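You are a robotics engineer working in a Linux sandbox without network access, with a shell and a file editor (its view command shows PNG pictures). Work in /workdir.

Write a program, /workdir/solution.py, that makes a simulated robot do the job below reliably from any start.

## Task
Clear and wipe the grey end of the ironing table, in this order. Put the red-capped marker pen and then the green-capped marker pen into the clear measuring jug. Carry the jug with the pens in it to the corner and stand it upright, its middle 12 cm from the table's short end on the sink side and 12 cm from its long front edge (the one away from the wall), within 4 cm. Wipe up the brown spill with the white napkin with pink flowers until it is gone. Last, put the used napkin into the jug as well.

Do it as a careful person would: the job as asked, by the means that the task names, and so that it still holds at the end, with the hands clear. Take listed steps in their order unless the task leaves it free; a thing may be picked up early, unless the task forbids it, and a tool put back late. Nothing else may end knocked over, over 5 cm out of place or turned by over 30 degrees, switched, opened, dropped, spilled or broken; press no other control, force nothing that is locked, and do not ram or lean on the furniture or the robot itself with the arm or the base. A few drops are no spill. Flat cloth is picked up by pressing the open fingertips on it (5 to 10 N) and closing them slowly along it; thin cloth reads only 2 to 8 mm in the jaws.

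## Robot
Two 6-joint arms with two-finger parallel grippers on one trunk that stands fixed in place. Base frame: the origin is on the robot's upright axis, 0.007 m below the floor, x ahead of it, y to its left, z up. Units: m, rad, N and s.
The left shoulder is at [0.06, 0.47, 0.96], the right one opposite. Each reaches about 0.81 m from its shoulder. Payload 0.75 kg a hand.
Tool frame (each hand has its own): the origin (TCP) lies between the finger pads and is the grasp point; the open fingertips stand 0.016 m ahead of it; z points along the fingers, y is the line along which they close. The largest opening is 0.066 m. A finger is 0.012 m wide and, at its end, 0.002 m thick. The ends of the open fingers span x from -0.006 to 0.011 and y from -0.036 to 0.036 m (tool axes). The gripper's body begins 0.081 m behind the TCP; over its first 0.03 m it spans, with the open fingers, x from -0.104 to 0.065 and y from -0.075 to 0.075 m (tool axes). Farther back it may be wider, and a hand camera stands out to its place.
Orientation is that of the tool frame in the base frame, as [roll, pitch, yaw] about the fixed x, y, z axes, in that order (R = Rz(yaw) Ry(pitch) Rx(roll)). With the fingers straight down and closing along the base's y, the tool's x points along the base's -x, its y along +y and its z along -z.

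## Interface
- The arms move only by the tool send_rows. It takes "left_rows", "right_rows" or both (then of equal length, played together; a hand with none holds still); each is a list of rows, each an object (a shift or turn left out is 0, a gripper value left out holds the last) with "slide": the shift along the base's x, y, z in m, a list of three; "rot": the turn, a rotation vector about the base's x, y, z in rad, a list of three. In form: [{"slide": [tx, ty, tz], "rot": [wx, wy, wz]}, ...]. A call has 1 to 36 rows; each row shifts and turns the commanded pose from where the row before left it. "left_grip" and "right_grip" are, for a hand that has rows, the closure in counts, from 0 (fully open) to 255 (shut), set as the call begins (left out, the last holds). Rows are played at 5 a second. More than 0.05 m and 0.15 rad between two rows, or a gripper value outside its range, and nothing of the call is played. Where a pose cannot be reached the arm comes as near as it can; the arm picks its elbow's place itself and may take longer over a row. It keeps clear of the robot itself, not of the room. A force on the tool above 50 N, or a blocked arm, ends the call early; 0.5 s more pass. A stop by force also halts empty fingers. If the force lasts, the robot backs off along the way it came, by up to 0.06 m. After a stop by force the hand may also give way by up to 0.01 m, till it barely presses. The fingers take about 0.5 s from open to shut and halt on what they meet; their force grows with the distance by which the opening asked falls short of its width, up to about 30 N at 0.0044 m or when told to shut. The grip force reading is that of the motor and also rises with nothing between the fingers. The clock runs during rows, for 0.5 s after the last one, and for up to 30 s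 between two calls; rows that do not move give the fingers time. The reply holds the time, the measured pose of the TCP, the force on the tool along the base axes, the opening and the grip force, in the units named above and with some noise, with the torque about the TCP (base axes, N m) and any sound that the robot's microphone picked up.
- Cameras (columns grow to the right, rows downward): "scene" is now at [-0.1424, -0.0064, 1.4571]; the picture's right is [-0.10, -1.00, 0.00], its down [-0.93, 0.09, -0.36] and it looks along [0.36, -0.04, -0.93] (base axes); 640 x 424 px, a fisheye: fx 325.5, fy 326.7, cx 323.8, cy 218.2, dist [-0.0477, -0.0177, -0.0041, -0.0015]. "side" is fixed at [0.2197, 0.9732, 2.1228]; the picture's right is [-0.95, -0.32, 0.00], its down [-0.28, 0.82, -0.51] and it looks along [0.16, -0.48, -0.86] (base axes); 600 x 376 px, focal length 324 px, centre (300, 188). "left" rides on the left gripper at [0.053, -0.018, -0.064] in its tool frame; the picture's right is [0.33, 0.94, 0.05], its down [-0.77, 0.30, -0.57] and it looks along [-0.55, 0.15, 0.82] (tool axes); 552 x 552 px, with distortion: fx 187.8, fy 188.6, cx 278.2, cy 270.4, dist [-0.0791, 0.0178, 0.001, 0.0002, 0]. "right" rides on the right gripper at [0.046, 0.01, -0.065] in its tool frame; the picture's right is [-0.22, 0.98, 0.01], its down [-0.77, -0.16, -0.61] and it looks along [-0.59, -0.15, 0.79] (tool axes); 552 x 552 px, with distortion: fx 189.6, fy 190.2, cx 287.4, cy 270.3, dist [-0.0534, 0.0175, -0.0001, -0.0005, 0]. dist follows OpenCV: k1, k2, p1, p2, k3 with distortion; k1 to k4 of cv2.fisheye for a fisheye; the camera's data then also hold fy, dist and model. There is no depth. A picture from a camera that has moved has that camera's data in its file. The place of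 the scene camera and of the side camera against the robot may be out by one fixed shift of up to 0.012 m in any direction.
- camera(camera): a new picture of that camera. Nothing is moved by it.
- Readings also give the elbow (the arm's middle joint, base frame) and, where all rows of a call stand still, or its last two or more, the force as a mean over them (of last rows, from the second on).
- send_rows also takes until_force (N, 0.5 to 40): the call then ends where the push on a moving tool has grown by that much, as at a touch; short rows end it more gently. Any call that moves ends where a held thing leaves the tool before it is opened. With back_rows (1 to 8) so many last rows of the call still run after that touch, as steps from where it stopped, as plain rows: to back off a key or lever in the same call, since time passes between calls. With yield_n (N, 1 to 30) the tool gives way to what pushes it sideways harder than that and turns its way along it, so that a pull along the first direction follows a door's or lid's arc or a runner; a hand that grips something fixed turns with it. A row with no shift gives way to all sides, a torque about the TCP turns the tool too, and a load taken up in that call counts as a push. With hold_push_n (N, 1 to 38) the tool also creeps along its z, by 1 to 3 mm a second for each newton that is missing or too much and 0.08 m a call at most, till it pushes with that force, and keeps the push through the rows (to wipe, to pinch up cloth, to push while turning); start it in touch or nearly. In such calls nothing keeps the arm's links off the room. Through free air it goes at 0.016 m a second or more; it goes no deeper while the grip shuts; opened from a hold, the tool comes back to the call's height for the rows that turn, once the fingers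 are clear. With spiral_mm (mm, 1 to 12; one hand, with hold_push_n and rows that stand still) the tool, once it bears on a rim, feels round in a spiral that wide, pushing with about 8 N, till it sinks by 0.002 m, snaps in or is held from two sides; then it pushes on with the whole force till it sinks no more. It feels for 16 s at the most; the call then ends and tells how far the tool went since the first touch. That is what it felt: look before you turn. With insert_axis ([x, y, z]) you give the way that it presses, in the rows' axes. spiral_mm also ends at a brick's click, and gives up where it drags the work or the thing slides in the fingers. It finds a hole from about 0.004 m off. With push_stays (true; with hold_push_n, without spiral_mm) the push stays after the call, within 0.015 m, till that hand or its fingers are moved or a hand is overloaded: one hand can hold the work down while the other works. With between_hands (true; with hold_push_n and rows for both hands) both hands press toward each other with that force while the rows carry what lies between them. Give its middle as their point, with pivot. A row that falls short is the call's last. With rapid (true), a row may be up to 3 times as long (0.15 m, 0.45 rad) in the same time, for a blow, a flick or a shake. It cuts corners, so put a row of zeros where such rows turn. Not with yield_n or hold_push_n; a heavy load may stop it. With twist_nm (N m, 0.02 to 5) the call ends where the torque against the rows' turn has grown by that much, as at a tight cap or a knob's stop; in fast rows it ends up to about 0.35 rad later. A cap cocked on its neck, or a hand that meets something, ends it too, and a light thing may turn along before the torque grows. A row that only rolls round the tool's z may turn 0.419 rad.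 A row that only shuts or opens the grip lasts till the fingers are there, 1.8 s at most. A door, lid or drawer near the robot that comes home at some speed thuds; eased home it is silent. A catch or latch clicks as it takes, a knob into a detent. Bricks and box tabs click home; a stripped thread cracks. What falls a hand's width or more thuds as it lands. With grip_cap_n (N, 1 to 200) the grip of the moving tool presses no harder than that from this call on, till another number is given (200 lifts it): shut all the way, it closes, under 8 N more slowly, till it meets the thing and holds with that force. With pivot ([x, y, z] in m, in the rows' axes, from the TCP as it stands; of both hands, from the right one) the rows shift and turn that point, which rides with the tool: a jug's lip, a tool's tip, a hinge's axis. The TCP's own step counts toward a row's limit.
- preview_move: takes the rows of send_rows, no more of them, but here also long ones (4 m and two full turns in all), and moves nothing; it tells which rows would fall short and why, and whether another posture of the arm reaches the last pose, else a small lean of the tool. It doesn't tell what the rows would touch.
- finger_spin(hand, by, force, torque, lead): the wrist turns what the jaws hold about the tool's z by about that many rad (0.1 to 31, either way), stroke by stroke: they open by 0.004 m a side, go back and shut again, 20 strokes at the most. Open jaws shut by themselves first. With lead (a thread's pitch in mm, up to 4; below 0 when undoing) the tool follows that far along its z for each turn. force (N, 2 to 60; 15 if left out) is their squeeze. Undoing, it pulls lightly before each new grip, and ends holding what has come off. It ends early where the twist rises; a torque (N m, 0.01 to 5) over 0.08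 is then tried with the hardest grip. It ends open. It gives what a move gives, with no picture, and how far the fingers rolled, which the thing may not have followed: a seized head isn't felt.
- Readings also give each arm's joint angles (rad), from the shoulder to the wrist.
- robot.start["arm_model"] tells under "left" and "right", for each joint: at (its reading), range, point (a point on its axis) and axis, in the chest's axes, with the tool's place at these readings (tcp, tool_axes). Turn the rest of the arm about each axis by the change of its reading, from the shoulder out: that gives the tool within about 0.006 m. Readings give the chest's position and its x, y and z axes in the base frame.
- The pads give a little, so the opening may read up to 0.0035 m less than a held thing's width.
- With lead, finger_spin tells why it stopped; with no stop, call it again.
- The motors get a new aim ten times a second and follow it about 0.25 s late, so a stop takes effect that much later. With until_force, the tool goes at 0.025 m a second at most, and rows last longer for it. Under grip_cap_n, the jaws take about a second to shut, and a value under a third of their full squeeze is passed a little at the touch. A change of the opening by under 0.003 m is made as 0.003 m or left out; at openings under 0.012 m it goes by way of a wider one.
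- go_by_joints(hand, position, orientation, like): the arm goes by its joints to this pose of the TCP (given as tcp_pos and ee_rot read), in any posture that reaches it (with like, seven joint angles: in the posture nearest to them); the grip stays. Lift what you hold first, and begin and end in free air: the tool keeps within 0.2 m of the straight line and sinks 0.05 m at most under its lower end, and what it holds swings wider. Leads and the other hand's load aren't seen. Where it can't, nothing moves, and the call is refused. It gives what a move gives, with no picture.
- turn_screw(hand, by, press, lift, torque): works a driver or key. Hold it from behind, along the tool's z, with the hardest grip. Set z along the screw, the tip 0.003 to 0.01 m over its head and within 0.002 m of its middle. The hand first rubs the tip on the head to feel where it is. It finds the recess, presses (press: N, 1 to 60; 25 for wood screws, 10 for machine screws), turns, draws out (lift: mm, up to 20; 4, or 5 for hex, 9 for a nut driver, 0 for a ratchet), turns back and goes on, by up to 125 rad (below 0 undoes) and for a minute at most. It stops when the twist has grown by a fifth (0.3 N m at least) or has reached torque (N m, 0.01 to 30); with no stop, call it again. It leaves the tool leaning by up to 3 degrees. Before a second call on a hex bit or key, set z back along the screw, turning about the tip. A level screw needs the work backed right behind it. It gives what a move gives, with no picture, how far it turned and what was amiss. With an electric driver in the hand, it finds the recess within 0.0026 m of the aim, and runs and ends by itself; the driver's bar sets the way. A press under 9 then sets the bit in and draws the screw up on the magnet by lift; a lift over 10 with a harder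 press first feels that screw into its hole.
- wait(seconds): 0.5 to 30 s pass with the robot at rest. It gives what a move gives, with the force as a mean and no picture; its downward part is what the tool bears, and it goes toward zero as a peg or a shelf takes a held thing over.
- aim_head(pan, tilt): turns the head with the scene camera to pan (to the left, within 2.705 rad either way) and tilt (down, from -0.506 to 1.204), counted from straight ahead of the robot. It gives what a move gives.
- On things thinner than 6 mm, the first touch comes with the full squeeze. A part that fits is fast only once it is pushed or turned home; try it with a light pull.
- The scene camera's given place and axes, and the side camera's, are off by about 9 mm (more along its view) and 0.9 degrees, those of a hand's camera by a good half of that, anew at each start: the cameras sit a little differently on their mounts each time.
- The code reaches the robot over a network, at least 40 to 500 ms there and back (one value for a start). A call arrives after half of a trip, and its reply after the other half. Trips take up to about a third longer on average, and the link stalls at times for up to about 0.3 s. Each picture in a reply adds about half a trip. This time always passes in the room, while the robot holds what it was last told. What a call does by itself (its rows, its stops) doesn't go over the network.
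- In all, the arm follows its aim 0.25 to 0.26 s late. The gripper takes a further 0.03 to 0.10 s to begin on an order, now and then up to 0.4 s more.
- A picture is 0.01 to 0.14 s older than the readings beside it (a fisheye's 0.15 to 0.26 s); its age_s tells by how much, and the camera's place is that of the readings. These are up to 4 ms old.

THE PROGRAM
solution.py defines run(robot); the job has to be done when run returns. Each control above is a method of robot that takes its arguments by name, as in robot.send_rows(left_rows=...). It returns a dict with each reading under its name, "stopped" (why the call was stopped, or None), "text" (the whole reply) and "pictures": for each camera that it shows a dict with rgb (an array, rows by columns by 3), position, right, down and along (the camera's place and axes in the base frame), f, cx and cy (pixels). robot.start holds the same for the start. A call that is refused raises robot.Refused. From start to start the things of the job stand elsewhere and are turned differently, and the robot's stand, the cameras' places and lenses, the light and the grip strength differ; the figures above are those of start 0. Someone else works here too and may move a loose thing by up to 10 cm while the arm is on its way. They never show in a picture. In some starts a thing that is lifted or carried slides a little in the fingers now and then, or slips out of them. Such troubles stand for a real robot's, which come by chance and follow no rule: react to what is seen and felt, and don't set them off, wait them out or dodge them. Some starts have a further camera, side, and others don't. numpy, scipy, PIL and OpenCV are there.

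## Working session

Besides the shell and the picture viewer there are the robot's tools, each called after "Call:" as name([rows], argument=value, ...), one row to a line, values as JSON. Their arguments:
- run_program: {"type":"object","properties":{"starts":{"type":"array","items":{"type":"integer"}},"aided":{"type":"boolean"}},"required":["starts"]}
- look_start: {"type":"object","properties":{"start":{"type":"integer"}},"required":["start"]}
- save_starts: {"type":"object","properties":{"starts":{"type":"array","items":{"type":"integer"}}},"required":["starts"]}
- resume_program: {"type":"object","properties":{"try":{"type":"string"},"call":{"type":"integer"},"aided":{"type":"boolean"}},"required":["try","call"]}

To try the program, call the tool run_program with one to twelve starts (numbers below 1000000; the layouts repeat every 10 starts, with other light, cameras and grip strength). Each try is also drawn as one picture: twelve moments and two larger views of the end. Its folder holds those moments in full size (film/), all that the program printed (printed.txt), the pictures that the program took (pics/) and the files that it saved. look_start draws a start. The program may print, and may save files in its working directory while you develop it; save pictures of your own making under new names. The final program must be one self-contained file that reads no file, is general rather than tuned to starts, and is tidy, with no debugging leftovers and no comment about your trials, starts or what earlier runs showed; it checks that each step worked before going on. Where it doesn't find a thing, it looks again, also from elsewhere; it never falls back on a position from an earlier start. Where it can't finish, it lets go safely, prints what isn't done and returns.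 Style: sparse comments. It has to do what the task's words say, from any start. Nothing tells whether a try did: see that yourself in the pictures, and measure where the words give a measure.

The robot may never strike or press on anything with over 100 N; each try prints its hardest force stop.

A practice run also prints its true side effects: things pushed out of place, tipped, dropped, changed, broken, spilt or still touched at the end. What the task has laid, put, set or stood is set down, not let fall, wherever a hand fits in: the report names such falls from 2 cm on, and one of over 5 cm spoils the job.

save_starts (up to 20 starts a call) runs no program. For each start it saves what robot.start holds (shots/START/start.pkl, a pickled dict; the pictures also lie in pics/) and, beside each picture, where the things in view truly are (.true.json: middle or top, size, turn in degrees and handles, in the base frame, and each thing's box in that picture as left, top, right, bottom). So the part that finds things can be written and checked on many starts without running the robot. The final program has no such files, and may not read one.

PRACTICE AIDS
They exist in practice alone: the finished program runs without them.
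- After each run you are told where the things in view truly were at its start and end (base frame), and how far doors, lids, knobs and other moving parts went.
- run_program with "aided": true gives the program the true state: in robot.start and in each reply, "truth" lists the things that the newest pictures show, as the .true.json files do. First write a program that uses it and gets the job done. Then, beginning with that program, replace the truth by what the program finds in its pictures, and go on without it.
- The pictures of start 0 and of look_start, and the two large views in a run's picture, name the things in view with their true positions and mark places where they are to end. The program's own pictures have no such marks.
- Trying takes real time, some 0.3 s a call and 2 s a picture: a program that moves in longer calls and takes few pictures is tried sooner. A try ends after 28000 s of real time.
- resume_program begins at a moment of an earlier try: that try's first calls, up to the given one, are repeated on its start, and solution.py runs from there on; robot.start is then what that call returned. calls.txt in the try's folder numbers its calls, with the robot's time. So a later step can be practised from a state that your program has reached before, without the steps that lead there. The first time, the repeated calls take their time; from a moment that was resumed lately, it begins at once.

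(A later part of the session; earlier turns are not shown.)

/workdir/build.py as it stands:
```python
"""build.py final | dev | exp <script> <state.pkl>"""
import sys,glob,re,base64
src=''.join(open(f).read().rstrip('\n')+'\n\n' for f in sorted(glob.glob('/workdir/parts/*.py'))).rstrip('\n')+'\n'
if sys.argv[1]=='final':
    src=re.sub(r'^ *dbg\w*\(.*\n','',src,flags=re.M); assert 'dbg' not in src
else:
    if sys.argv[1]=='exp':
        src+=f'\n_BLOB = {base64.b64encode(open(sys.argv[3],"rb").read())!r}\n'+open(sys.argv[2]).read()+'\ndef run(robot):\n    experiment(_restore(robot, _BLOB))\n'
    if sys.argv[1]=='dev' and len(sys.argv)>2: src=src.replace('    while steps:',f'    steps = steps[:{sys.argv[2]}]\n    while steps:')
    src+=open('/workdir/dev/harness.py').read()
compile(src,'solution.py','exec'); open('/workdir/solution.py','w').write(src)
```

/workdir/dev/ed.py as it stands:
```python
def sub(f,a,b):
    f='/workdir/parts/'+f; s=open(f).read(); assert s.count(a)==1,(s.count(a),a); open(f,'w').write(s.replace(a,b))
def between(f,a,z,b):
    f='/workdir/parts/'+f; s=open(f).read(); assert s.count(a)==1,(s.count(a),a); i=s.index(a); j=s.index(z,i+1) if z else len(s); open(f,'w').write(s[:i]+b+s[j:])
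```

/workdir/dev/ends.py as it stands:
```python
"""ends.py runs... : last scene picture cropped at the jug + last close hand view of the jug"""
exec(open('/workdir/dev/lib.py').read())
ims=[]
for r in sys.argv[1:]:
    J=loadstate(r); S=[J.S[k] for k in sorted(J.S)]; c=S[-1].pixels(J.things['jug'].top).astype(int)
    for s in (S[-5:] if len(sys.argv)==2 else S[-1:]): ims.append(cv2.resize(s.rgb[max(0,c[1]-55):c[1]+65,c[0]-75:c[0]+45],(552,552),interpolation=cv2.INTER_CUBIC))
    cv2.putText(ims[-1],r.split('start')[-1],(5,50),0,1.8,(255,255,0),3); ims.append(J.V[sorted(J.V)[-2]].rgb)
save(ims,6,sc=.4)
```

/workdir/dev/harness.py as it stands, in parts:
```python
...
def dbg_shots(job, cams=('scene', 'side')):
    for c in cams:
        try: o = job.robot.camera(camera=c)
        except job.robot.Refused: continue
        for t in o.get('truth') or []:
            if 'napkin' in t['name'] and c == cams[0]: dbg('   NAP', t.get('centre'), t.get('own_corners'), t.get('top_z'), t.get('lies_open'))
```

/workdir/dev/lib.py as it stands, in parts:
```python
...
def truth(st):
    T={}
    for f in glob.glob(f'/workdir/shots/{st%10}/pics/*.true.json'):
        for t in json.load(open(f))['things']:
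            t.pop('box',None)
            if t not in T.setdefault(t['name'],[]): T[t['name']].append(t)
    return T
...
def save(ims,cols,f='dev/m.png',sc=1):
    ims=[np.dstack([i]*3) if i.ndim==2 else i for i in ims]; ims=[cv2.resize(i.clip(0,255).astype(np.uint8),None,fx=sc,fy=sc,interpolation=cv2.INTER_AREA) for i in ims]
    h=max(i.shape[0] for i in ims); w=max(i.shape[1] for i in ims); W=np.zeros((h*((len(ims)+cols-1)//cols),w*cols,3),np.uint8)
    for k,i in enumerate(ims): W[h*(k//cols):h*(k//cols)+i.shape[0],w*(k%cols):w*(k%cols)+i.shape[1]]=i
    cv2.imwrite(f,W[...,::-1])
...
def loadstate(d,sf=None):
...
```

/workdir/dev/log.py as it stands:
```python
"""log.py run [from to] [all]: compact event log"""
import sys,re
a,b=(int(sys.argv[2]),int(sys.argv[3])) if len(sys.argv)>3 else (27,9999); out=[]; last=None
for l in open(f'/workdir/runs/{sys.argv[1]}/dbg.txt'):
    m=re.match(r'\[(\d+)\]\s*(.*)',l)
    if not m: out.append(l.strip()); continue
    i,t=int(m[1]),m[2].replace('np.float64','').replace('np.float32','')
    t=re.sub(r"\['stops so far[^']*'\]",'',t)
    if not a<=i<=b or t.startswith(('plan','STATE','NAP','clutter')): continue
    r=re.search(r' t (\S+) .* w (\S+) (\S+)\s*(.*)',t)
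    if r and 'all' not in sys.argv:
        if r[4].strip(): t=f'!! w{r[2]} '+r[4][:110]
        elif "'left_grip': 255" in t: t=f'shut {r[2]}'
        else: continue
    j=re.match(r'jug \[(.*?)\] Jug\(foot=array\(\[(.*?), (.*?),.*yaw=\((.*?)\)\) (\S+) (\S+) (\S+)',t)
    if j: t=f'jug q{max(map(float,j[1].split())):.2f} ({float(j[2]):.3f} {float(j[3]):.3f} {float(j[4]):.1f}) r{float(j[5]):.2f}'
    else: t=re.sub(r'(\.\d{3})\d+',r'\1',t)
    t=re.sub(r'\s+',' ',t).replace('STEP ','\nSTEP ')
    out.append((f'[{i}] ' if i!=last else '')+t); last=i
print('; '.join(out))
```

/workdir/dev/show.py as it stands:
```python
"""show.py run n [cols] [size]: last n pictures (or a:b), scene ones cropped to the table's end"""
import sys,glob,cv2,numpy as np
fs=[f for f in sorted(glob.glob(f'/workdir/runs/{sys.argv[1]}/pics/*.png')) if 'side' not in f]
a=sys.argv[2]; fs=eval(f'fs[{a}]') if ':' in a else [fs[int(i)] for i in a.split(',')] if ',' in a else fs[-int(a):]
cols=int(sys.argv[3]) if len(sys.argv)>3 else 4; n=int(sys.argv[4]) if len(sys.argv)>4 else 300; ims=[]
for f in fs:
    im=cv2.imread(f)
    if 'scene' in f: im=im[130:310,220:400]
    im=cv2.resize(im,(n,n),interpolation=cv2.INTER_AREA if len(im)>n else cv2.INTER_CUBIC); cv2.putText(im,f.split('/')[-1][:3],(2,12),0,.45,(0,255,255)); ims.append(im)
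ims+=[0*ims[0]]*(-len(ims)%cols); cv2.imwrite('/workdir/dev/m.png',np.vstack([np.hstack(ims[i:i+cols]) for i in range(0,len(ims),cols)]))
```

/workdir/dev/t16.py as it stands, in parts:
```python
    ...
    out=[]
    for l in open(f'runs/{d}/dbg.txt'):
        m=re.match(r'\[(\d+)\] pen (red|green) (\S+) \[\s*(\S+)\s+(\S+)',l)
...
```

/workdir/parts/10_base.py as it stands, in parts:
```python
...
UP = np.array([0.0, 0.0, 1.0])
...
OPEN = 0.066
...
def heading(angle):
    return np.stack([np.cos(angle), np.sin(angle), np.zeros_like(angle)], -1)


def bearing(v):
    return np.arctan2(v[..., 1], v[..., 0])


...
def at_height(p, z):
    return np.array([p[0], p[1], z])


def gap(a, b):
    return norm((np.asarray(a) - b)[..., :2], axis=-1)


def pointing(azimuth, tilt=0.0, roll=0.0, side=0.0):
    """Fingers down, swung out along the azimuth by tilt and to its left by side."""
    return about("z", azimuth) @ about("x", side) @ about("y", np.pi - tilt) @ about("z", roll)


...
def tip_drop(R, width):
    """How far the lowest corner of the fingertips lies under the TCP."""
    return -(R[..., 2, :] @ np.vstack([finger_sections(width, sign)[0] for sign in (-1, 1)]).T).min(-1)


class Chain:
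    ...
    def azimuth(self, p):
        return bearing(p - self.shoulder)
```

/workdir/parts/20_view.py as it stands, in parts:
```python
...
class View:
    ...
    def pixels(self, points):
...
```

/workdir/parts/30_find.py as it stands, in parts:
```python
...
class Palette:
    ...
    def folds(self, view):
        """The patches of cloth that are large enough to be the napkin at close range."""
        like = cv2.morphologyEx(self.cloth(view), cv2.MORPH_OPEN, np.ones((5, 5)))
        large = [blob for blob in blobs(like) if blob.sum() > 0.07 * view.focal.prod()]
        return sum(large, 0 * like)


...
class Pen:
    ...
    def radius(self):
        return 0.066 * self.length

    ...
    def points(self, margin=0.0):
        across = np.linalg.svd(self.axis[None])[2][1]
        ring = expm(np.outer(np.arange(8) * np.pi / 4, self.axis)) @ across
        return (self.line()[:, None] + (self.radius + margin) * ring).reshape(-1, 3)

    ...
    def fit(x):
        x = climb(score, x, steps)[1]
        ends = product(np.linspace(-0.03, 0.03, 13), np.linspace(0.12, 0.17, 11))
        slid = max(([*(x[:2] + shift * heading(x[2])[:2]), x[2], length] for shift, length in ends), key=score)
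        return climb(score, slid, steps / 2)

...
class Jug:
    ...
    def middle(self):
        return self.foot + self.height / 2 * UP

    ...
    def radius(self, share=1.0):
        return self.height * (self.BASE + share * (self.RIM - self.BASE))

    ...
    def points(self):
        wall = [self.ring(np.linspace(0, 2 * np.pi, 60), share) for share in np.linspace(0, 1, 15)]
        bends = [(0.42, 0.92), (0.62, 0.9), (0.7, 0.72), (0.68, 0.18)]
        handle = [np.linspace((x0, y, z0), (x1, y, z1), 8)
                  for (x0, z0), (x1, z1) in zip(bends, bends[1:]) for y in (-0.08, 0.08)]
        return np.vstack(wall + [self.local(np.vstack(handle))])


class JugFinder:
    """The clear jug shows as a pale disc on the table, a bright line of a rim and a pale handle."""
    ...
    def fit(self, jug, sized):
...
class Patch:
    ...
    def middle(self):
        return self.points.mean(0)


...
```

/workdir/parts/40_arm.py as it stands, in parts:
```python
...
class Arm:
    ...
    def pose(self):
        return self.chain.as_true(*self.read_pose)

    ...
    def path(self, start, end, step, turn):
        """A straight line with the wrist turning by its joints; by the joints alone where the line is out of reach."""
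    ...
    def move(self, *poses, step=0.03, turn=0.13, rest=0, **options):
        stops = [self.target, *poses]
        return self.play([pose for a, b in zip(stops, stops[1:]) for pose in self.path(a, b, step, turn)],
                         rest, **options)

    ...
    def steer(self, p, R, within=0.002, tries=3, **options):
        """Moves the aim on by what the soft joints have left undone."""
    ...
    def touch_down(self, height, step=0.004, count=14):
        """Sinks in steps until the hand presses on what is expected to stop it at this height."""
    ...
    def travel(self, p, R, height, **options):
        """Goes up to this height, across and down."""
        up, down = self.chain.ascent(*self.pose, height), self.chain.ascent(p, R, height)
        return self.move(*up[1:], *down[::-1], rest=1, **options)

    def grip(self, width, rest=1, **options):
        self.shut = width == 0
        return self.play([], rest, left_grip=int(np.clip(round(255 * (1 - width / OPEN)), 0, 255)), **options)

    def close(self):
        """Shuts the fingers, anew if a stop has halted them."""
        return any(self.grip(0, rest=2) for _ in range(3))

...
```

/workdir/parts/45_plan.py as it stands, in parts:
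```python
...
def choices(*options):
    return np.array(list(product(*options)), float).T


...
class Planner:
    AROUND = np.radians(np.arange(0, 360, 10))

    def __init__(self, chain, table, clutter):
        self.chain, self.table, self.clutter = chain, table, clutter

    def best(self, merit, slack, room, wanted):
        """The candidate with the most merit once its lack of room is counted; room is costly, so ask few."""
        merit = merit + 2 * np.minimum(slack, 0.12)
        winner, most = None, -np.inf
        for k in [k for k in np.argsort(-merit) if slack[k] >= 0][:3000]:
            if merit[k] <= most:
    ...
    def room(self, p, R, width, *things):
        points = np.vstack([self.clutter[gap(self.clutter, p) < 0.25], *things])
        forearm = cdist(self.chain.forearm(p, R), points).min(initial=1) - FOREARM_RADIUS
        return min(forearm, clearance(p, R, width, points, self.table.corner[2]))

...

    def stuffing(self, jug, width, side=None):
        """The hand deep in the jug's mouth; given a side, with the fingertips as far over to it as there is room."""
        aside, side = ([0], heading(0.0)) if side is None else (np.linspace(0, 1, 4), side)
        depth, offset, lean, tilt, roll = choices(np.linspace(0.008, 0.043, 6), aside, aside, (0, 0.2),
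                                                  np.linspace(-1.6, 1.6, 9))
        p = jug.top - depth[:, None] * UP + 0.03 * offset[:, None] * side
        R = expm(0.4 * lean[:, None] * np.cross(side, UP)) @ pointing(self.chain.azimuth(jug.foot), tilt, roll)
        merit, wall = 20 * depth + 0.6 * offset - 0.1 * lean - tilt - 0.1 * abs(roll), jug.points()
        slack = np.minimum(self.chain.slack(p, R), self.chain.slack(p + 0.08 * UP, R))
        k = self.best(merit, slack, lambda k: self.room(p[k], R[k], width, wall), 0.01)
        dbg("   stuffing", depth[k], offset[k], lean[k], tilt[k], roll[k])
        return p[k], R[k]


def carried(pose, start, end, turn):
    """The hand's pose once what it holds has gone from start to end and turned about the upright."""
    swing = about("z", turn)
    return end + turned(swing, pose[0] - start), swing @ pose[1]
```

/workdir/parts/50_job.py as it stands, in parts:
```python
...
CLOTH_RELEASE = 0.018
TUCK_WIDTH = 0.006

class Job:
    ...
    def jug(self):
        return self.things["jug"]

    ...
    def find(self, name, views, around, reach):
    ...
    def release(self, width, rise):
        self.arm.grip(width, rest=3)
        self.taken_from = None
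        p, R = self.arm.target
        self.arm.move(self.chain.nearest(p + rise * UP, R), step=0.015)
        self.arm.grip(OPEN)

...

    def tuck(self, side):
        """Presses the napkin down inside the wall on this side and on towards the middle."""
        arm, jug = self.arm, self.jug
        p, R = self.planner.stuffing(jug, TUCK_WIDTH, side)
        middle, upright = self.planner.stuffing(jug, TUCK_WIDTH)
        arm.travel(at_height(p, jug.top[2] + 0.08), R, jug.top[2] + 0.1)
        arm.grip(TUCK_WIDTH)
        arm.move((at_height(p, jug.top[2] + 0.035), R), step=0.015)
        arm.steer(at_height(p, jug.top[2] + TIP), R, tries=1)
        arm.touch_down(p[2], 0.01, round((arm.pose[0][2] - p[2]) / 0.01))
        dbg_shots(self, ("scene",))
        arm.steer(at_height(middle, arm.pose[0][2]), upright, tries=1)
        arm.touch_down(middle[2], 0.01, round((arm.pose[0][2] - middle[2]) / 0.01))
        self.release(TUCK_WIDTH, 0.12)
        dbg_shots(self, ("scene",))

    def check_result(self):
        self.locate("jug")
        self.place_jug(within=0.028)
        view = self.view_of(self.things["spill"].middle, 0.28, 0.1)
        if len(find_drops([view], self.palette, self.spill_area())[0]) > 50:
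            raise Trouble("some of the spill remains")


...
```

```bash
cd /workdir; for k in 26 28 30 31 32 33 34 35 36 37 38 39; do echo "== $k $(python dev/log.py 017_start$k | grep -o '!![^;]*;\|RETRY' | cut -c1-80 | tr '\n' ' ')"; python dev/log.py 017_start$k | sed -n '/STEP putting the napkin/,$p' | sed 's/stuffing [^;]*;//g; s/peek [^;]*;//g' | cut -c1-620; done; OMP_NUM_THREADS=1 python dev/ends.py 017_start{26,28,30,31,32,33,34,35,36,37,38,39}
```

```text
== 26 RETRY 
STEP putting the napkin into the jug; [179]  [181] jug in place 0.725;  [196] jug q0.45 (0.489 0.695 3.9) r0.50; folds 0.786 [ 0 1 2 3 4 5 6 7 8 9 10 11 12 13 14 15 16 17 18 19 20 21 22 23];   [217] jug q0.44 (0.489 0.695 3.9) r0.49; folds 0.811 [ 0 1 2 3 4 5 6 7 8 9 10 11 12 13 14 15 16 17 18];   [238] jug q0.24 (0.491 0.697 3.9) r0.26; folds 0.806 [ 1 2 3 4 5 6 7 8 9 10 11 12 13 14 15 16 17 18 19 20];   [259] jug q0.43 (0.489 0.695 3.8) r0.48; folds 0.796 [ 1 2 3 4 5 6 7 8 9 10 11 12 13 14 15 16 17 18 19]; 
STEP confirming the jug's place and the clean table; [263] jug q0.28 (0.507 0.706 1.3) r0.31; [273] jug q0.33 (0.489 0.695 2.8) r0.37; [283] jug q0.34 (0.489 0.696 2.8) r0.38; [293] jug q0.44 (0.489 0.695 4.4) r0.49; [297] jug q0.24 (0.499 0.702 3.8) r0.16; RETRY Traceback (most recent call last):; File "solution.py", line 1244, in carry_out; step(); ~~~~^^; File "solution.py", line 1644, in check_result; self.locate("jug"); ~~~~~~~~~~~^^^^^^^; File "solution.py", line 1335, in locate; raise Trouble(f"the {NAMES.get(name, name)} was not found"); <run_path>.Trouble: the jug was not found; ; [308] jug q0.40 (0.488 
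== 28 
STEP putting the napkin into the jug; [158]  [160] jug in place 0.644;  [175] jug q0.68 (0.419 0.628 5.0) r0.75; folds 0.778 []; 
STEP confirming the jug's place and the clean table; [179] jug q0.62 (0.420 0.628 5.0) r0.69; [181] drops 0 hidden 0.0
== 30 
STEP putting the napkin into the jug; [198]  [200] jug in place 0.566;  [215] jug q0.53 (0.532 0.605 5.4) r0.58; folds 0.765 [ 0 1 2 3 4 5 6 7 8 9 10 11 12 13 14 15 16 18 19 20 21 22 23 24 25 26 27 70 71];   [236] jug q0.41 (0.537 0.611 5.3) r0.46; folds 0.845 [13 14 15 16 17 18 19 20 21 22 59 60 61 62 63];   [257] jug q0.55 (0.537 0.620 5.1) r0.61; folds 0.82 [56 57 58]; 
STEP confirming the jug's place and the clean table; [261] jug q0.25 (0.555 0.623 4.9) r0.27; [271] jug q0.52 (0.537 0.617 5.1) r0.58; [275] jug q0.61 (0.537 0.619 5.1) r0.68; [277] drops 0 hidden 0.0
== 31 !! w0.0 stopped in row 1 (left hand): the held thing left the tool; 
STEP putting the napkin into the jug; [212]  [214] jug in place 0.462;  [229] jug q0.64 (0.371 0.649 5.4) r0.71; folds 0.458 [6 7 8];   [250] jug q0.76 (0.371 0.649 5.4) r0.84; folds 0.507 []; 
STEP confirming the jug's place and the clean table; [254] jug q0.72 (0.371 0.649 5.4) r0.80; [256] drops 0 hidden 0.0
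== 32 
STEP putting the napkin into the jug; [171]  [173] jug in place 0.629;  [188] jug q0.72 (0.435 0.709 3.7) r0.80; folds 0.404 []; 
STEP confirming the jug's place and the clean table; [192] jug q0.73 (0.435 0.708 3.7) r0.82; [194] drops 0 hidden 0.0
== 33 
STEP putting the napkin into the jug; [151]  [153] jug in place 0.510;  [168] jug q0.50 (0.413 0.599 3.8) r0.56; folds 0.501 []; 
STEP confirming the jug's place and the clean table; [172] jug q0.49 (0.412 0.600 3.8) r0.54; [174] drops 0 hidden 0.0
== 34 
STEP putting the napkin into the jug; [151]  [153] jug in place 0.668;  [168] jug q0.63 (0.373 0.664 5.4) r0.70; folds 0.732 [24 25 26 27];   [189] jug q0.69 (0.374 0.663 5.4) r0.77; folds 0.657 []; 
STEP confirming the jug's place and the clean table; [193] jug q0.73 (0.373 0.664 5.4) r0.82; [195] drops 0 hidden 0.0
== 35 
STEP putting the napkin into the jug; [175]  [177] jug in place 0.671;  [192] jug q0.67 (0.459 0.696 5.5) r0.74; folds 0.456 [66]; 
STEP confirming the jug's place and the clean table; [196] jug q0.70 (0.459 0.697 5.6) r0.78; [198] drops 0 hidden 0.0
== 36 !! w0.0 stopped in row 5 (left hand): the held thing left the tool; 
STEP putting the napkin into the jug; [206]  [208] jug in place 0.621;  [223] jug q0.25 (0.500 0.705 3.9) r0.28; folds 0.847 [ 3 4 5 6 7 8 9 10 11 12 13 14 15 16 17 18 19 20 21 22 23 24];   [245] jug q0.63 (0.480 0.698 4.0) r0.70; folds 0.836 [ 8 9 10 11 12 13 14 15 16 17 18 19 20 21];   [266] jug q0.60 (0.477 0.698 4.1) r0.67; folds 0.831 [ 8 9 10 11 12 13 14 15 16 17 18 19 20 21];   [287] jug q0.61 (0.474 0.698 4.1) r0.68; folds 0.805 [ 8 9 10 11 12 13 14 15 21]; 
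STEP confirming the jug's place and the clean table; [291] jug q0.55 (0.474 0.698 4.1) r0.61; [293] drops 0 hidden 0.0
== 37 
STEP putting the napkin into the jug; [162]  [164] jug in place 0.559;  [179] jug q0.61 (0.423 0.641 3.5) r0.68; folds 0.548 [64]; 
STEP confirming the jug's place and the clean table; [183] jug q0.55 (0.423 0.641 3.5) r0.62; [185] drops 0 hidden 0.0
== 38 
STEP putting the napkin into the jug; [160]  [162] jug in place 0.671;  [177] jug q0.76 (0.416 0.617 4.9) r0.84; folds 0.451 []; 
STEP confirming the jug's place and the clean table; [181] jug q0.73 (0.416 0.617 4.9) r0.81; [183] drops 0 hidden 0.0
== 39 
STEP putting the napkin into the jug; [154]  [156] jug in place 0.545;  [171] jug q0.77 (0.362 0.662 5.5) r0.86; folds 0.402 []; 
STEP confirming the jug's place and the clean table; [175] jug q0.71 (0.362 0.661 5.5) r0.78; [177] drops 0 hidden 0.0
```

View /workdir/dev/m.png

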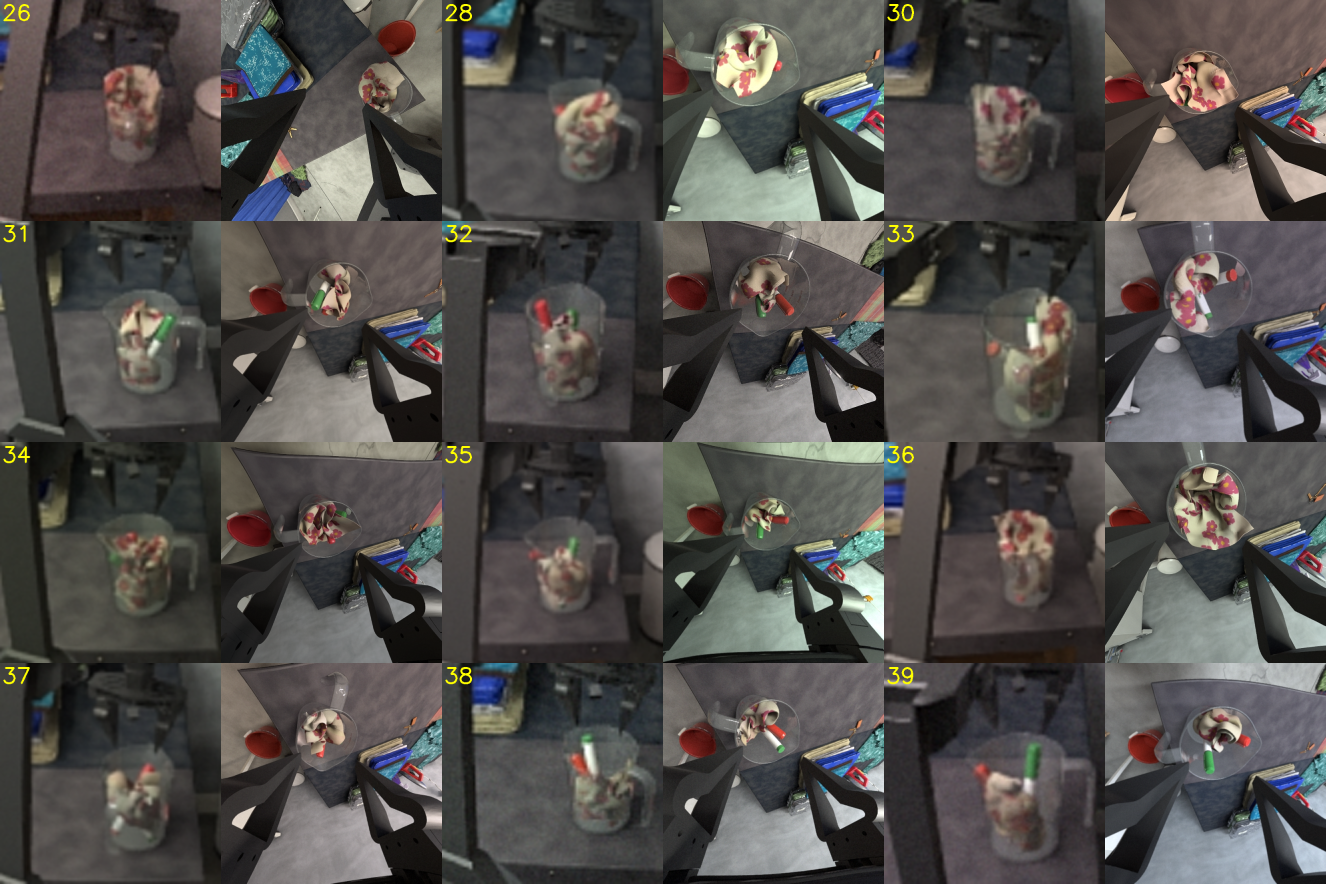

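```bash
cd /workdir && ls runs/017_start33 | head -20; cat > dev/goal.py <<'E'
"""goal.py start:x,y,turn ... : error of the reported jug middle, and of its axis, against the true goal"""
exec(open('/workdir/dev/lib.py').read())
for a in sys.argv[1:]:
    st,v=a.split(':'); x,y,t=map(float,v.split(',')); T=truth(int(st)); c=T['grey table corner'][0]; s=c['size'][0]/.4
    yaw=np.radians([v for k,v in c.items() if 'turn' in k or 'yaw' in k][0]); g=np.array(c['top'])+(0.2455*s-.12)*heading(yaw)+(.12-.146*s)*heading(yaw+np.pi/2)
    m=np.array([x,y,0]); h=2*(T['measuring jug'][0]['centre'][2]-c['top'][2]); ax=m-0.115*h*heading(np.radians(t))
    print(st,g[:2],'middle off %.0f mm, axis off %.0f mm'%(1e3*gap(m,g),1e3*gap(ax,g)))
E
python dev/goal.py 26:.48,.693,-137 28:.422,.605,-74 30:.526,.616,-64 31:.376,.641,-52 32:.424,.708,-146 33:.396,.577,-141 34:.395,.651,-50 35:.46,.698,-40 36:.467,.693,-127 37:.41,.642,-159 38:.416,.594,-82 39:.362,.656,-43; python dev/log.py 017_start33 | grep -A1 'STEP standing' | cut -c1-700; grep -n 'STATE' runs/017_start{26,36,30}/dbg.txt | cut -d: -f1,3 | tr '\n' ' '; python - <<'E'
exec(open('/workdir/dev/lib.py').read())
ims=[]
for r,vs in (('017_start26',(192,196,255,259)),('017_start36',(219,223,283,287))):
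    J=loadstate(r)
    for i in vs:
        v=J.V[i]; c=v.pixels(J.things['jug'].top).astype(int); ims.append(cv2.resize(np.pad(v.rgb,((150,150),(150,150),(0,0)))[c[1]+40:c[1]+260,c[0]+40:c[0]+260],(330,330)))
    S=[J.S[k] for k in sorted(J.S) if k>vs[0]-6]; c=S[-1].pixels(J.things['jug'].top).astype(int)
    for s in S[:3]+S[-1:]: ims.append(cv2.resize(s.rgb[c[1]-45:c[1]+45,c[0]-45:c[0]+45],(330,330),interpolation=cv2.INTER_CUBIC))
save(ims,4,sc=.8)
E
```

```text
calls.txt
dbg.txt
film
film.png
log.pkl
pics
printed.txt
solution.py
state109.pkl
state131.pkl
state150.pkl
state153.pkl
state162.pkl
state168.pkl
state174.pkl
state26.pkl
state56.pkl
state88.pkl
26 [0.494 0.701] middle off 16 mm, axis off 3 mm
28 [0.413 0.602] middle off 9 mm, axis off 19 mm
30 [0.514 0.604] middle off 17 mm, axis off 26 mm
31 [0.367 0.646] middle off 11 mm, axis off 8 mm
32 [0.441 0.708] middle off 17 mm, axis off 10 mm
33 [0.41 0.59] middle off 19 mm, axis off 1 mm
34 [0.391 0.645] middle off 7 mm, axis off 20 mm
35 [0.445 0.7  ] middle off 15 mm, axis off 9 mm
36 [0.494 0.701] middle off 28 mm, axis off 18 mm
37 [0.421 0.643] middle off 11 mm, axis off 7 mm
38 [0.413 0.602] middle off 9 mm, axis off 8 mm
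39 [0.351 0.661] middle off 12 mm, axis off 8 mm
STEP standing the jug at the corner; jug carry -1.772 0.0 0.0 0.4; [90] jug in place 0.754; [94] shut 0.003; [102] touch 1.909 6.728; [109] jug q0.61 (0.413 0.599 3.8) r0.65; contents 3052 [ 149 524 2200]; goal [0.414 0.603 0.821] [0.412 0.599 0.821]; 
STEP wiping up the spill; [116] napkin 0.206 0.758 0.079; cloth pinch 0.028 0.706 0.0 0.7 0.001; [118] napkin in place 0.971 0.682; [125] touch -3.543 7.979; [130] shut 0.006; [133] peek 0.296 0.14 0.0 0.087; [135] jug in place 0.362; strokes -1.6 0.3 -0.8 0.005 51 51 0.017; [140] touch 3.931 5.931; [145] peek 0.923 0.19 0.0 0.079; [147] drops 0 hidden 0.106; [148] peek 0.982 0.14 0.0 0.163; [150] drops 0 hidden 0.0; 
runs/017_start26/dbg.txt:[26] STATE saved runs/017_start26/dbg.txt:[59] STATE saved runs/017_start26/dbg.txt:[97] STATE saved runs/017_start26/dbg.txt:[119] STATE saved runs/017_start26/dbg.txt:[158] STATE saved runs/017_start26/dbg.txt:[178] STATE saved runs/017_start26/dbg.txt:[181] STATE saved runs/017_start26/dbg.txt:[190] STATE saved runs/017_start26/dbg.txt:[259] STATE saved runs/017_start36/dbg.txt:[26] STATE saved runs/017_start36/dbg.txt:[59] STATE saved runs/017_start36/dbg.txt:[119] STATE saved runs/017_start36/dbg.txt:[142] STATE saved runs/017_start36/dbg.txt:[184] STATE saved runs/017_start36/dbg.txt:[205] STATE saved runs/017_start36/dbg.txt:[208] STATE saved runs/017_start36/dbg.txt:[217] STATE saved runs/017_start36/dbg.txt:[287] STATE saved runs/017_start36/dbg.txt:[293] STATE saved runs/017_start30/dbg.txt:[26] STATE saved runs/017_start30/dbg.txt:[56] STATE saved runs/017_start30/dbg.txt:[96] STATE saved runs/017_start30/dbg.txt:[119] STATE saved runs/017_start30/dbg.txt:[176] STATE saved runs/017_start30/dbg.txt:[197] STATE saved runs/017_start30/dbg.txt:[200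] STATE saved runs/017_start30/dbg.txt:[209] STATE saved runs/017_start30/dbg.txt:[257] STATE saved runs/017_start30/dbg.txt:[277] STATE saved 
```

View /workdir/dev/m.png

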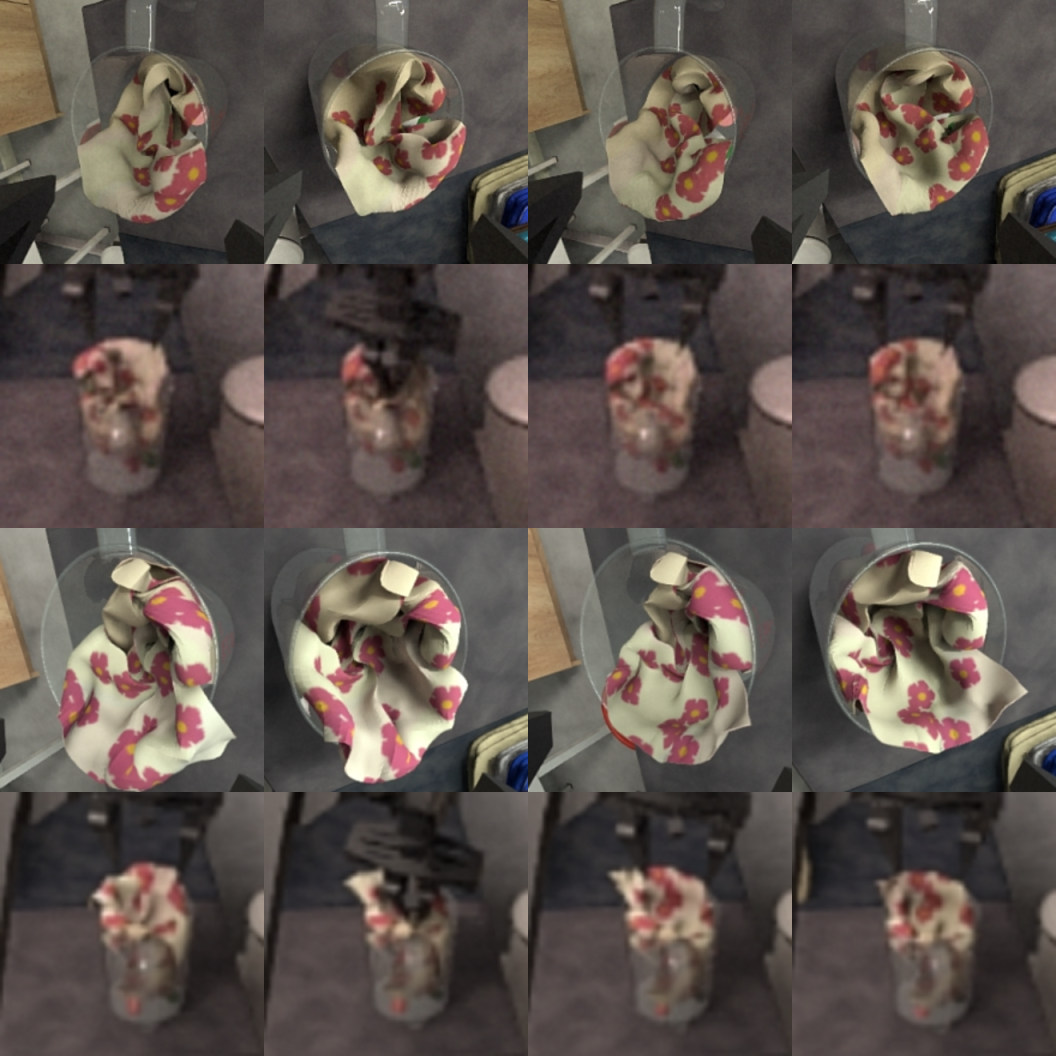

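```bash
cd /workdir && python - <<'E'
import cv2,numpy as np
ims=[cv2.resize(cv2.imread(f'runs/017_start{k}/film.png')[770:900,230:600],None,fx=1.8,fy=1.8,interpolation=cv2.INTER_CUBIC) for k in (32,33,39,34,30,36)]
g=[np.where(((i[...,1].astype(int)-i[...,2]>70)&(i[...,1].astype(int)-i[...,0]>70))[...,None],i,i//3) for i in ims]
cv2.imwrite('dev/m.png',np.vstack([np.hstack(g[k:k+2]) for k in (0,2,4)]))
E
for k in 28 30 31 32 33 34 35 36 37 38 39; do echo -n "$k "; grep -h '\] goal\|^\[26\] pen' runs/017_start$k/dbg.txt | sed 's/\[[^]]*\]$//' | awk '{printf "%s | ", $0}' | sed 's/\[[0-9]*\] //g;s/  */ /g' | cut -c1-200; echo; done
```

```text
28 pen red 0.9154 [0.4879 0.6113 5.2919 0.1373] | pen green 0.9387 [0.533 0.6834 5.916 0.1371] | goal [0.4158 0.621 0.7307] | 

30 pen red 1.0236 [0.5679 0.5974 2.6671 0.1311] | pen green 1.0155 [0.6221 0.6782 2.6248 0.1301] | goal [0.5293 0.5984 0.7514] | 

31 pen red 0.9723 [0.4445 0.6622 2.4755 0.138 ] | pen green 0.9196 [0.4529 0.7478 6.0824 0.1391] | goal [0.37 0.6492 0.7453] | 

32 pen red 0.9947 [0.5072 0.6977 2.8527 0.1589] | pen green 0.9812 [0.5596 0.7916 2.5303 0.1582] | goal [0.437 0.7032 0.8096] | 

33 pen red 1.0156 [0.5023 0.5929 1.7277 0.155 ] | pen green 0.8772 [0.5369 0.6688 5.3999 0.1396] | goal [0.4146 0.6038 0.8218] | 

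34 pen red 0.8942 [0.4427 0.6361 5.6245 0.1381] | pen green 0.9804 [0.5008 0.7073 2.2063 0.1343] | goal [0.376 0.6531 0.7584] | 

35 pen red 0.9271 [0.4971 0.7156 5.512 0.1434] | pen green 0.9441 [0.5401 0.7915 3.4996 0.136 ] | goal [0.452 0.6926 0.7484] | 

36 pen red 0.8518 [0.5593 0.7168 6.0009 0.1302] | pen green 0.9362 [0.58 0.7775 5.5934 0.1315] | goal [0.4907 0.6979 0.733 ] | 

37 pen red 0.9154 [0.478 0.6168 5.4807 0.1474] | pen green 0.9718 [0.4989 0.7234 2.7339 0.1409] | goal [0.4213 0.6405 0.7273] | 

38 pen red 0.9649 [0.4876 0.6102 5.2836 0.1363] | pen green 0.9385 [0.534 0.6823 5.9257 0.138 ] | goal [0.4137 0.6171 0.7296] | 

39 pen red 0.9969 [0.4045 0.7106 2.838 0.1559] | pen green 0.9692 [0.4805 0.7786 5.1987 0.1579] | goal [0.3608 0.6618 0.8237] | 
```

View /workdir/dev/m.png

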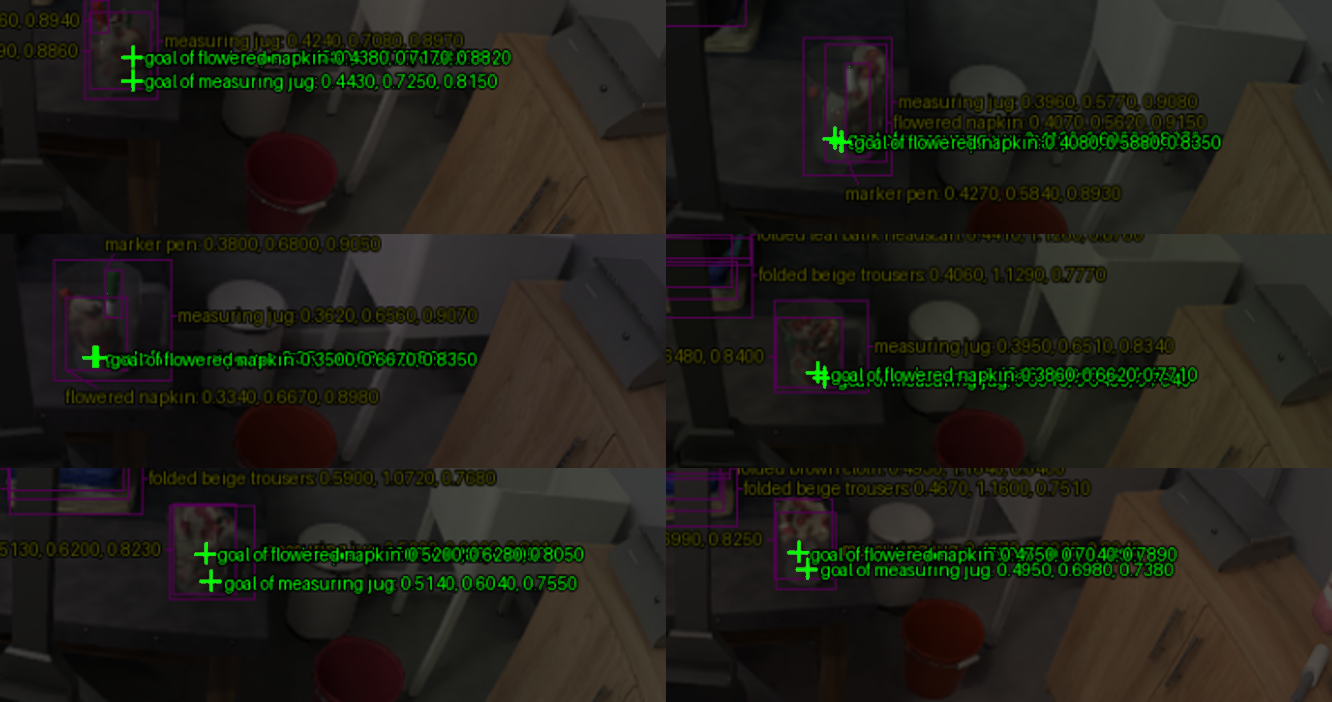

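```bash
cd /workdir && mkdir -p /workdir/dev/bak017 && cp parts/*.py dev/bak017/ && cat dev/e4.py && head -3 runs/015_start4/calls.txt | cut -c1-200; ls runs/013_start4/state* && python - <<'E'
import sys; sys.path.insert(0,'dev')
from ed import *
between('45_plan.py','''    def stuffing(self''','''

def carried(''','''    def stuffing(self, jug, width):
        """The hand deep in the jug's mouth."""
        depth, tilt, roll = choices(self.DEPTHS, (0, 0.2), np.linspace(-1.6, 1.6, 9))
        p, R = jug.top - depth[:, None] * UP, pointing(self.chain.azimuth(jug.foot), tilt, roll)
        slack, wall = np.minimum(self.chain.slack(p, R), self.chain.slack(p + 0.08 * UP, R)), jug.points()
        k = self.best(20 * depth - tilt - 0.1 * abs(roll), slack, lambda k: self.room(p[k], R[k], width, wall), 0.01)
        dbg("   stuffing", depth[k], tilt[k], roll[k])
        return p[k], R[k]

    def folding(self, jug, width, side):
        """The fingertips just over the rim on this side, the same hand deep in the jug's mouth, and its turn."""
        depth, swing, tilt, roll = choices(self.DEPTHS, (-0.3, 0, 0.3), np.linspace(-0.3, 0.3, 5), (0, np.pi))
        R = pointing(bearing(side) + np.pi / 2 + swing, tilt, roll)
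        p = jug.top + (jug.radius() - 0.003) * side + (tip_drop(R, OPEN) + 0.005)[:, None] * UP
        end, wall = jug.top - depth[:, None] * UP, jug.points()
        slack = np.min([self.chain.slack(q, R) for q in (p + 0.05 * UP, p, end)], 0)
        k = self.best(20 * depth - abs(tilt) - abs(swing), slack, lambda k: self.room(end[k], R[k], width, wall), 0.01)
        dbg("   folding", depth[k], swing[k], tilt[k], roll[k])
        return p[k], end[k], R[k]
''')
sub('45_plan.py','''    AROUND = np.radians(np.arange(0, 360, 10))
''','''    AROUND = np.radians(np.arange(0, 360, 10))
    DEPTHS = np.linspace(0.008, 0.043, 6)
''')
between('50_job.py','''    def tuck(self, side)''','''    def check_result''','''    def tuck(self, side):
        """Pinches what stands over the rim on this side and folds it down into the middle."""
        arm = self.arm
        p, end, R = self.planner.folding(self.jug, TUCK_WIDTH, side)
        arm.travel(p + 0.06 * UP, R, p[2] + 0.08)
        arm.steer(p + 0.03 * UP, R, 0.003)
        arm.steer(p + 0.006 * UP, R, tries=1)
        arm.steer(p, R, tries=1)
        arm.grip(OPEN / 2)
        arm.close()
        dbg("over rim", (arm.pose[0] - p) * 1e3)
        dbg_shots(self, ("scene", "left"))
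        arm.move((at_height(end, p[2] + 0.01), R), step=0.01)
        arm.steer(at_height(end, p[2] - 0.015), R, tries=1)
        arm.touch_down(end[2], 0.01, round((arm.pose[0][2] - end[2]) / 0.01))
        dbg_shots(self, ("scene",))
        self.release(min(arm.width, 0.01) + TUCK_WIDTH, 0.12)
        dbg_shots(self, ("scene",))

''')
sub('50_job.py','TUCK_WIDTH = 0.006','TUCK_WIDTH = 0.01')
E
cat > dev/t18.py <<'E'
exec(open('/workdir/dev/lib.py').read())
import re,copy
Q=[]
def dbg(*a): Q.append(a)
for d in sys.argv[1:]:
    J=loadstate(d); out=[]; on=False; jug=J.things['jug']
    for l in open(f'runs/{d}/dbg.txt'):
        on|='stuffing' in l
        m=re.match(r'\[(\d+)\] jug \[',l)
        if not (m and on) or int(m[1])>300: continue
        i=int(m[1]); vs=[J.V[k] for k in (i-4,i-2,i) if k in J.V and k>(out[-1][0] if out else 0)]
        JugFinder(vs).find(jug.foot,.15,jug.height); ms=[]
        for v in vs:
            v=copy.copy(v); v.free=v.free*(cv2.dilate(J.palette.folds(v),np.ones((3,3)))==0).astype(np.uint8); ms.append(v)
        JugFinder(ms).find(jug.foot,.15,jug.height); q,j=JugFinder(ms).fit(jug,True); q0,j0=JugFinder(vs).fit(jug,True)
        out.append((i,' > '.join(f'{a:.2f}/{1e3*gap(b.foot,jug.foot):.0f}/{b.yaw:.1f}' for a,b in [(Q[-2][1].max(),Q[-2][2]),(q0,j0),(Q[-1][1].max(),Q[-1][2]),(q,j)])))
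    print(d,*out,sep='\n  ')
E
(OMP_NUM_THREADS=1 python dev/t18.py 017_start26 016_start20 >/tmp/a & OMP_NUM_THREADS=1 python dev/t18.py 017_start30 017_start36; wait; cat /tmp/a)
printf 'def experiment(job):\n    job.tuck_in()\n    dbg_state(job)\n' > dev/e5.py; python build.py exp dev/e5.py runs/017_start26/state190.pkl && python dev/mock.py /workdir/runs/017_start26 196
```

```text
def experiment(job):
    print(job.tuck_in()); job.check_result(); job.withdraw()
1 1.6 s aim_head
2 1.7 s camera
3 4.9 s send_rows
runs/013_start4/state103.pkl
runs/013_start4/state138.pkl
runs/013_start4/state159.pkl
runs/013_start4/state181.pkl
runs/013_start4/state184.pkl
runs/013_start4/state193.pkl
runs/013_start4/state26.pkl
runs/013_start4/state284.pkl
runs/013_start4/state290.pkl
runs/013_start4/state73.pkl
017_start30
  (215, '0.53/15/5.4 > 0.14/15/5.1 > 0.67/15/5.4 > 0.35/5/1.8')
  (236, '0.41/8/5.3 > 0.31/3/2.3 > 0.59/8/5.2 > 0.55/8/5.3')
  (257, '0.55/1/5.1 > 0.55/1/5.1 > 0.67/1/5.1 > 0.67/1/5.1')
  (261, '0.25/18/4.9 > 0.58/0/5.1 > 0.16/93/5.1 > 0.66/0/5.1')
  (271, '0.54/2/5.1 > 0.54/2/5.1 > 0.65/1/6.0 > 0.65/1/6.0')
  (275, '0.24/34/3.2 > 0.61/0/5.1 > 0.15/91/5.3 > 0.68/0/5.2')
017_start36
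  (223, '0.47/8/3.9 > 0.47/8/3.9 > 0.73/8/4.0 > 0.73/8/4.0')
  (245, '0.63/6/4.0 > 0.63/6/4.0 > 0.75/5/4.0 > 0.75/6/4.0')
  (266, '0.60/3/4.1 > 0.60/3/4.1 > 0.74/2/4.1 > 0.75/2/4.1')
  (287, '0.61/0/4.1 > 0.61/0/4.1 > 0.74/0/4.1 > 0.74/0/4.1')
  (291, '0.55/0/4.1 > 0.55/0/4.1 > 0.16/117/1.0 > 0.68/0/4.1')
017_start26
  (196, '0.45/0/3.9 > 0.45/0/3.9 > 0.15/103/5.9 > 0.61/0/3.9')
  (217, '0.44/0/3.9 > 0.44/0/3.9 > 0.17/80/2.7 > 0.62/0/3.9')
  (238, '0.44/0/3.8 > 0.44/0/3.8 > 0.16/78/2.7 > 0.62/0/3.9')
  (259, '0.44/0/3.8 > 0.44/0/3.8 > 0.17/45/1.8 > 0.62/0/3.9')
  (263, '0.28/21/1.3 > 0.34/0/3.9 > 0.15/88/2.8 > 0.43/0/3.9')
  (273, '0.45/0/4.4 > 0.45/0/4.4 > 0.56/1/4.4 > 0.59/0/4.3')
  (283, '0.37/0/2.8 > 0.37/0/2.8 > 0.57/0/4.0 > 0.54/1/2.8')
  (293, '0.45/1/4.3 > 0.45/1/4.3 > 0.31/11/1.5 > 0.57/0/4.3')
  (297, '0.24/15/3.8 > 0.37/0/3.9 > 0.19/108/5.3 > 0.42/0/3.8')
016_start20
  (193, '0.32/2/5.3 > 0.32/2/5.3 > 0.20/79/3.8 > 0.19/1/1.5')
  (214, '0.34/2/5.3 > 0.34/1/5.3 > 0.20/87/0.6 > 0.23/1/5.2')
  (236, '0.52/2/5.3 > 0.52/1/5.3 > 0.52/1/5.2 > 0.51/2/5.2')
  (240, '0.70/0/5.2 > 0.70/0/5.2 > 0.72/0/5.2 > 0.72/0/5.3')
mock ok
```

Call:
resume_program(try="017_start26", call=190)

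```text
start 26: the program ran to its end; ended at 351 s after 33 calls; force stops 0; side effects: none; picture: runs/018_start26/film.png
truly, at the start (base frame, m): marker pen middle [0.558, 0.724, 0.746], turned -15.0 degrees; measuring jug middle [0.319, 0.93, 0.804], turned -142.0 degrees; marker pen middle [0.579, 0.787, 0.746], turned -39.0 degrees; grey table corner top [0.419, 0.783, 0.738], turned -39.0 degrees; flowered napkin middle [0.676, 0.964, 0.738], its own corners [[0.485, 0.933, 0.738], [0.69, 0.783, 0.739], [0.849, 0.988, 0.738], [0.645, 1.137, 0.738]], 100% lying open; small brass cash box key middle [0.7, -0.681, 0.845], turned -39.0 degrees
truly, at the end (base frame, m): marker pen middle [0.476, 0.698, 0.794], turned -53.0 degrees; measuring jug middle [0.479, 0.688, 0.804], turned -131.0 degrees; marker pen middle [0.492, 0.706, 0.791], turned -53.0 degrees; grey table corner top [0.419, 0.783, 0.738], turned -39.0 degrees; flowered napkin middle [0.489, 0.696, 0.808], its own corners [[0.516, 0.715, 0.79], [0.519, 0.669, 0.764], [0.532, 0.717, 0.817], [0.496, 0.723, 0.742]], 13% lying open; small brass cash box key middle [0.7, -0.681, 0.845], turned -39.0 degrees
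truly, parts that move: right brass key turns from -60 (shut) to 60 (open) degrees: -60 at the start, -60 to -60 on the way, -60 at the end
```

```bash
cd /workdir && python dev/log.py 018_start26 0 99; python dev/show.py 018_start26 0:12 5 260
```

```text
[7] jug q0.45 (0.489 0.696 3.9) r0.50; folds 0.790 [ 0 1 2 3 4 5 6 7 8 9 10 11 12 13 14 15 16 17 18 19 20 21 22]; folding 0.043 0.0 0.0 3.141; [13] shut 0.001; over rim [-0.195 -0.535 -3.006]; [33] jug q0.64 (0.487 0.692 4.0) r0.71; folds 0.698 []
```

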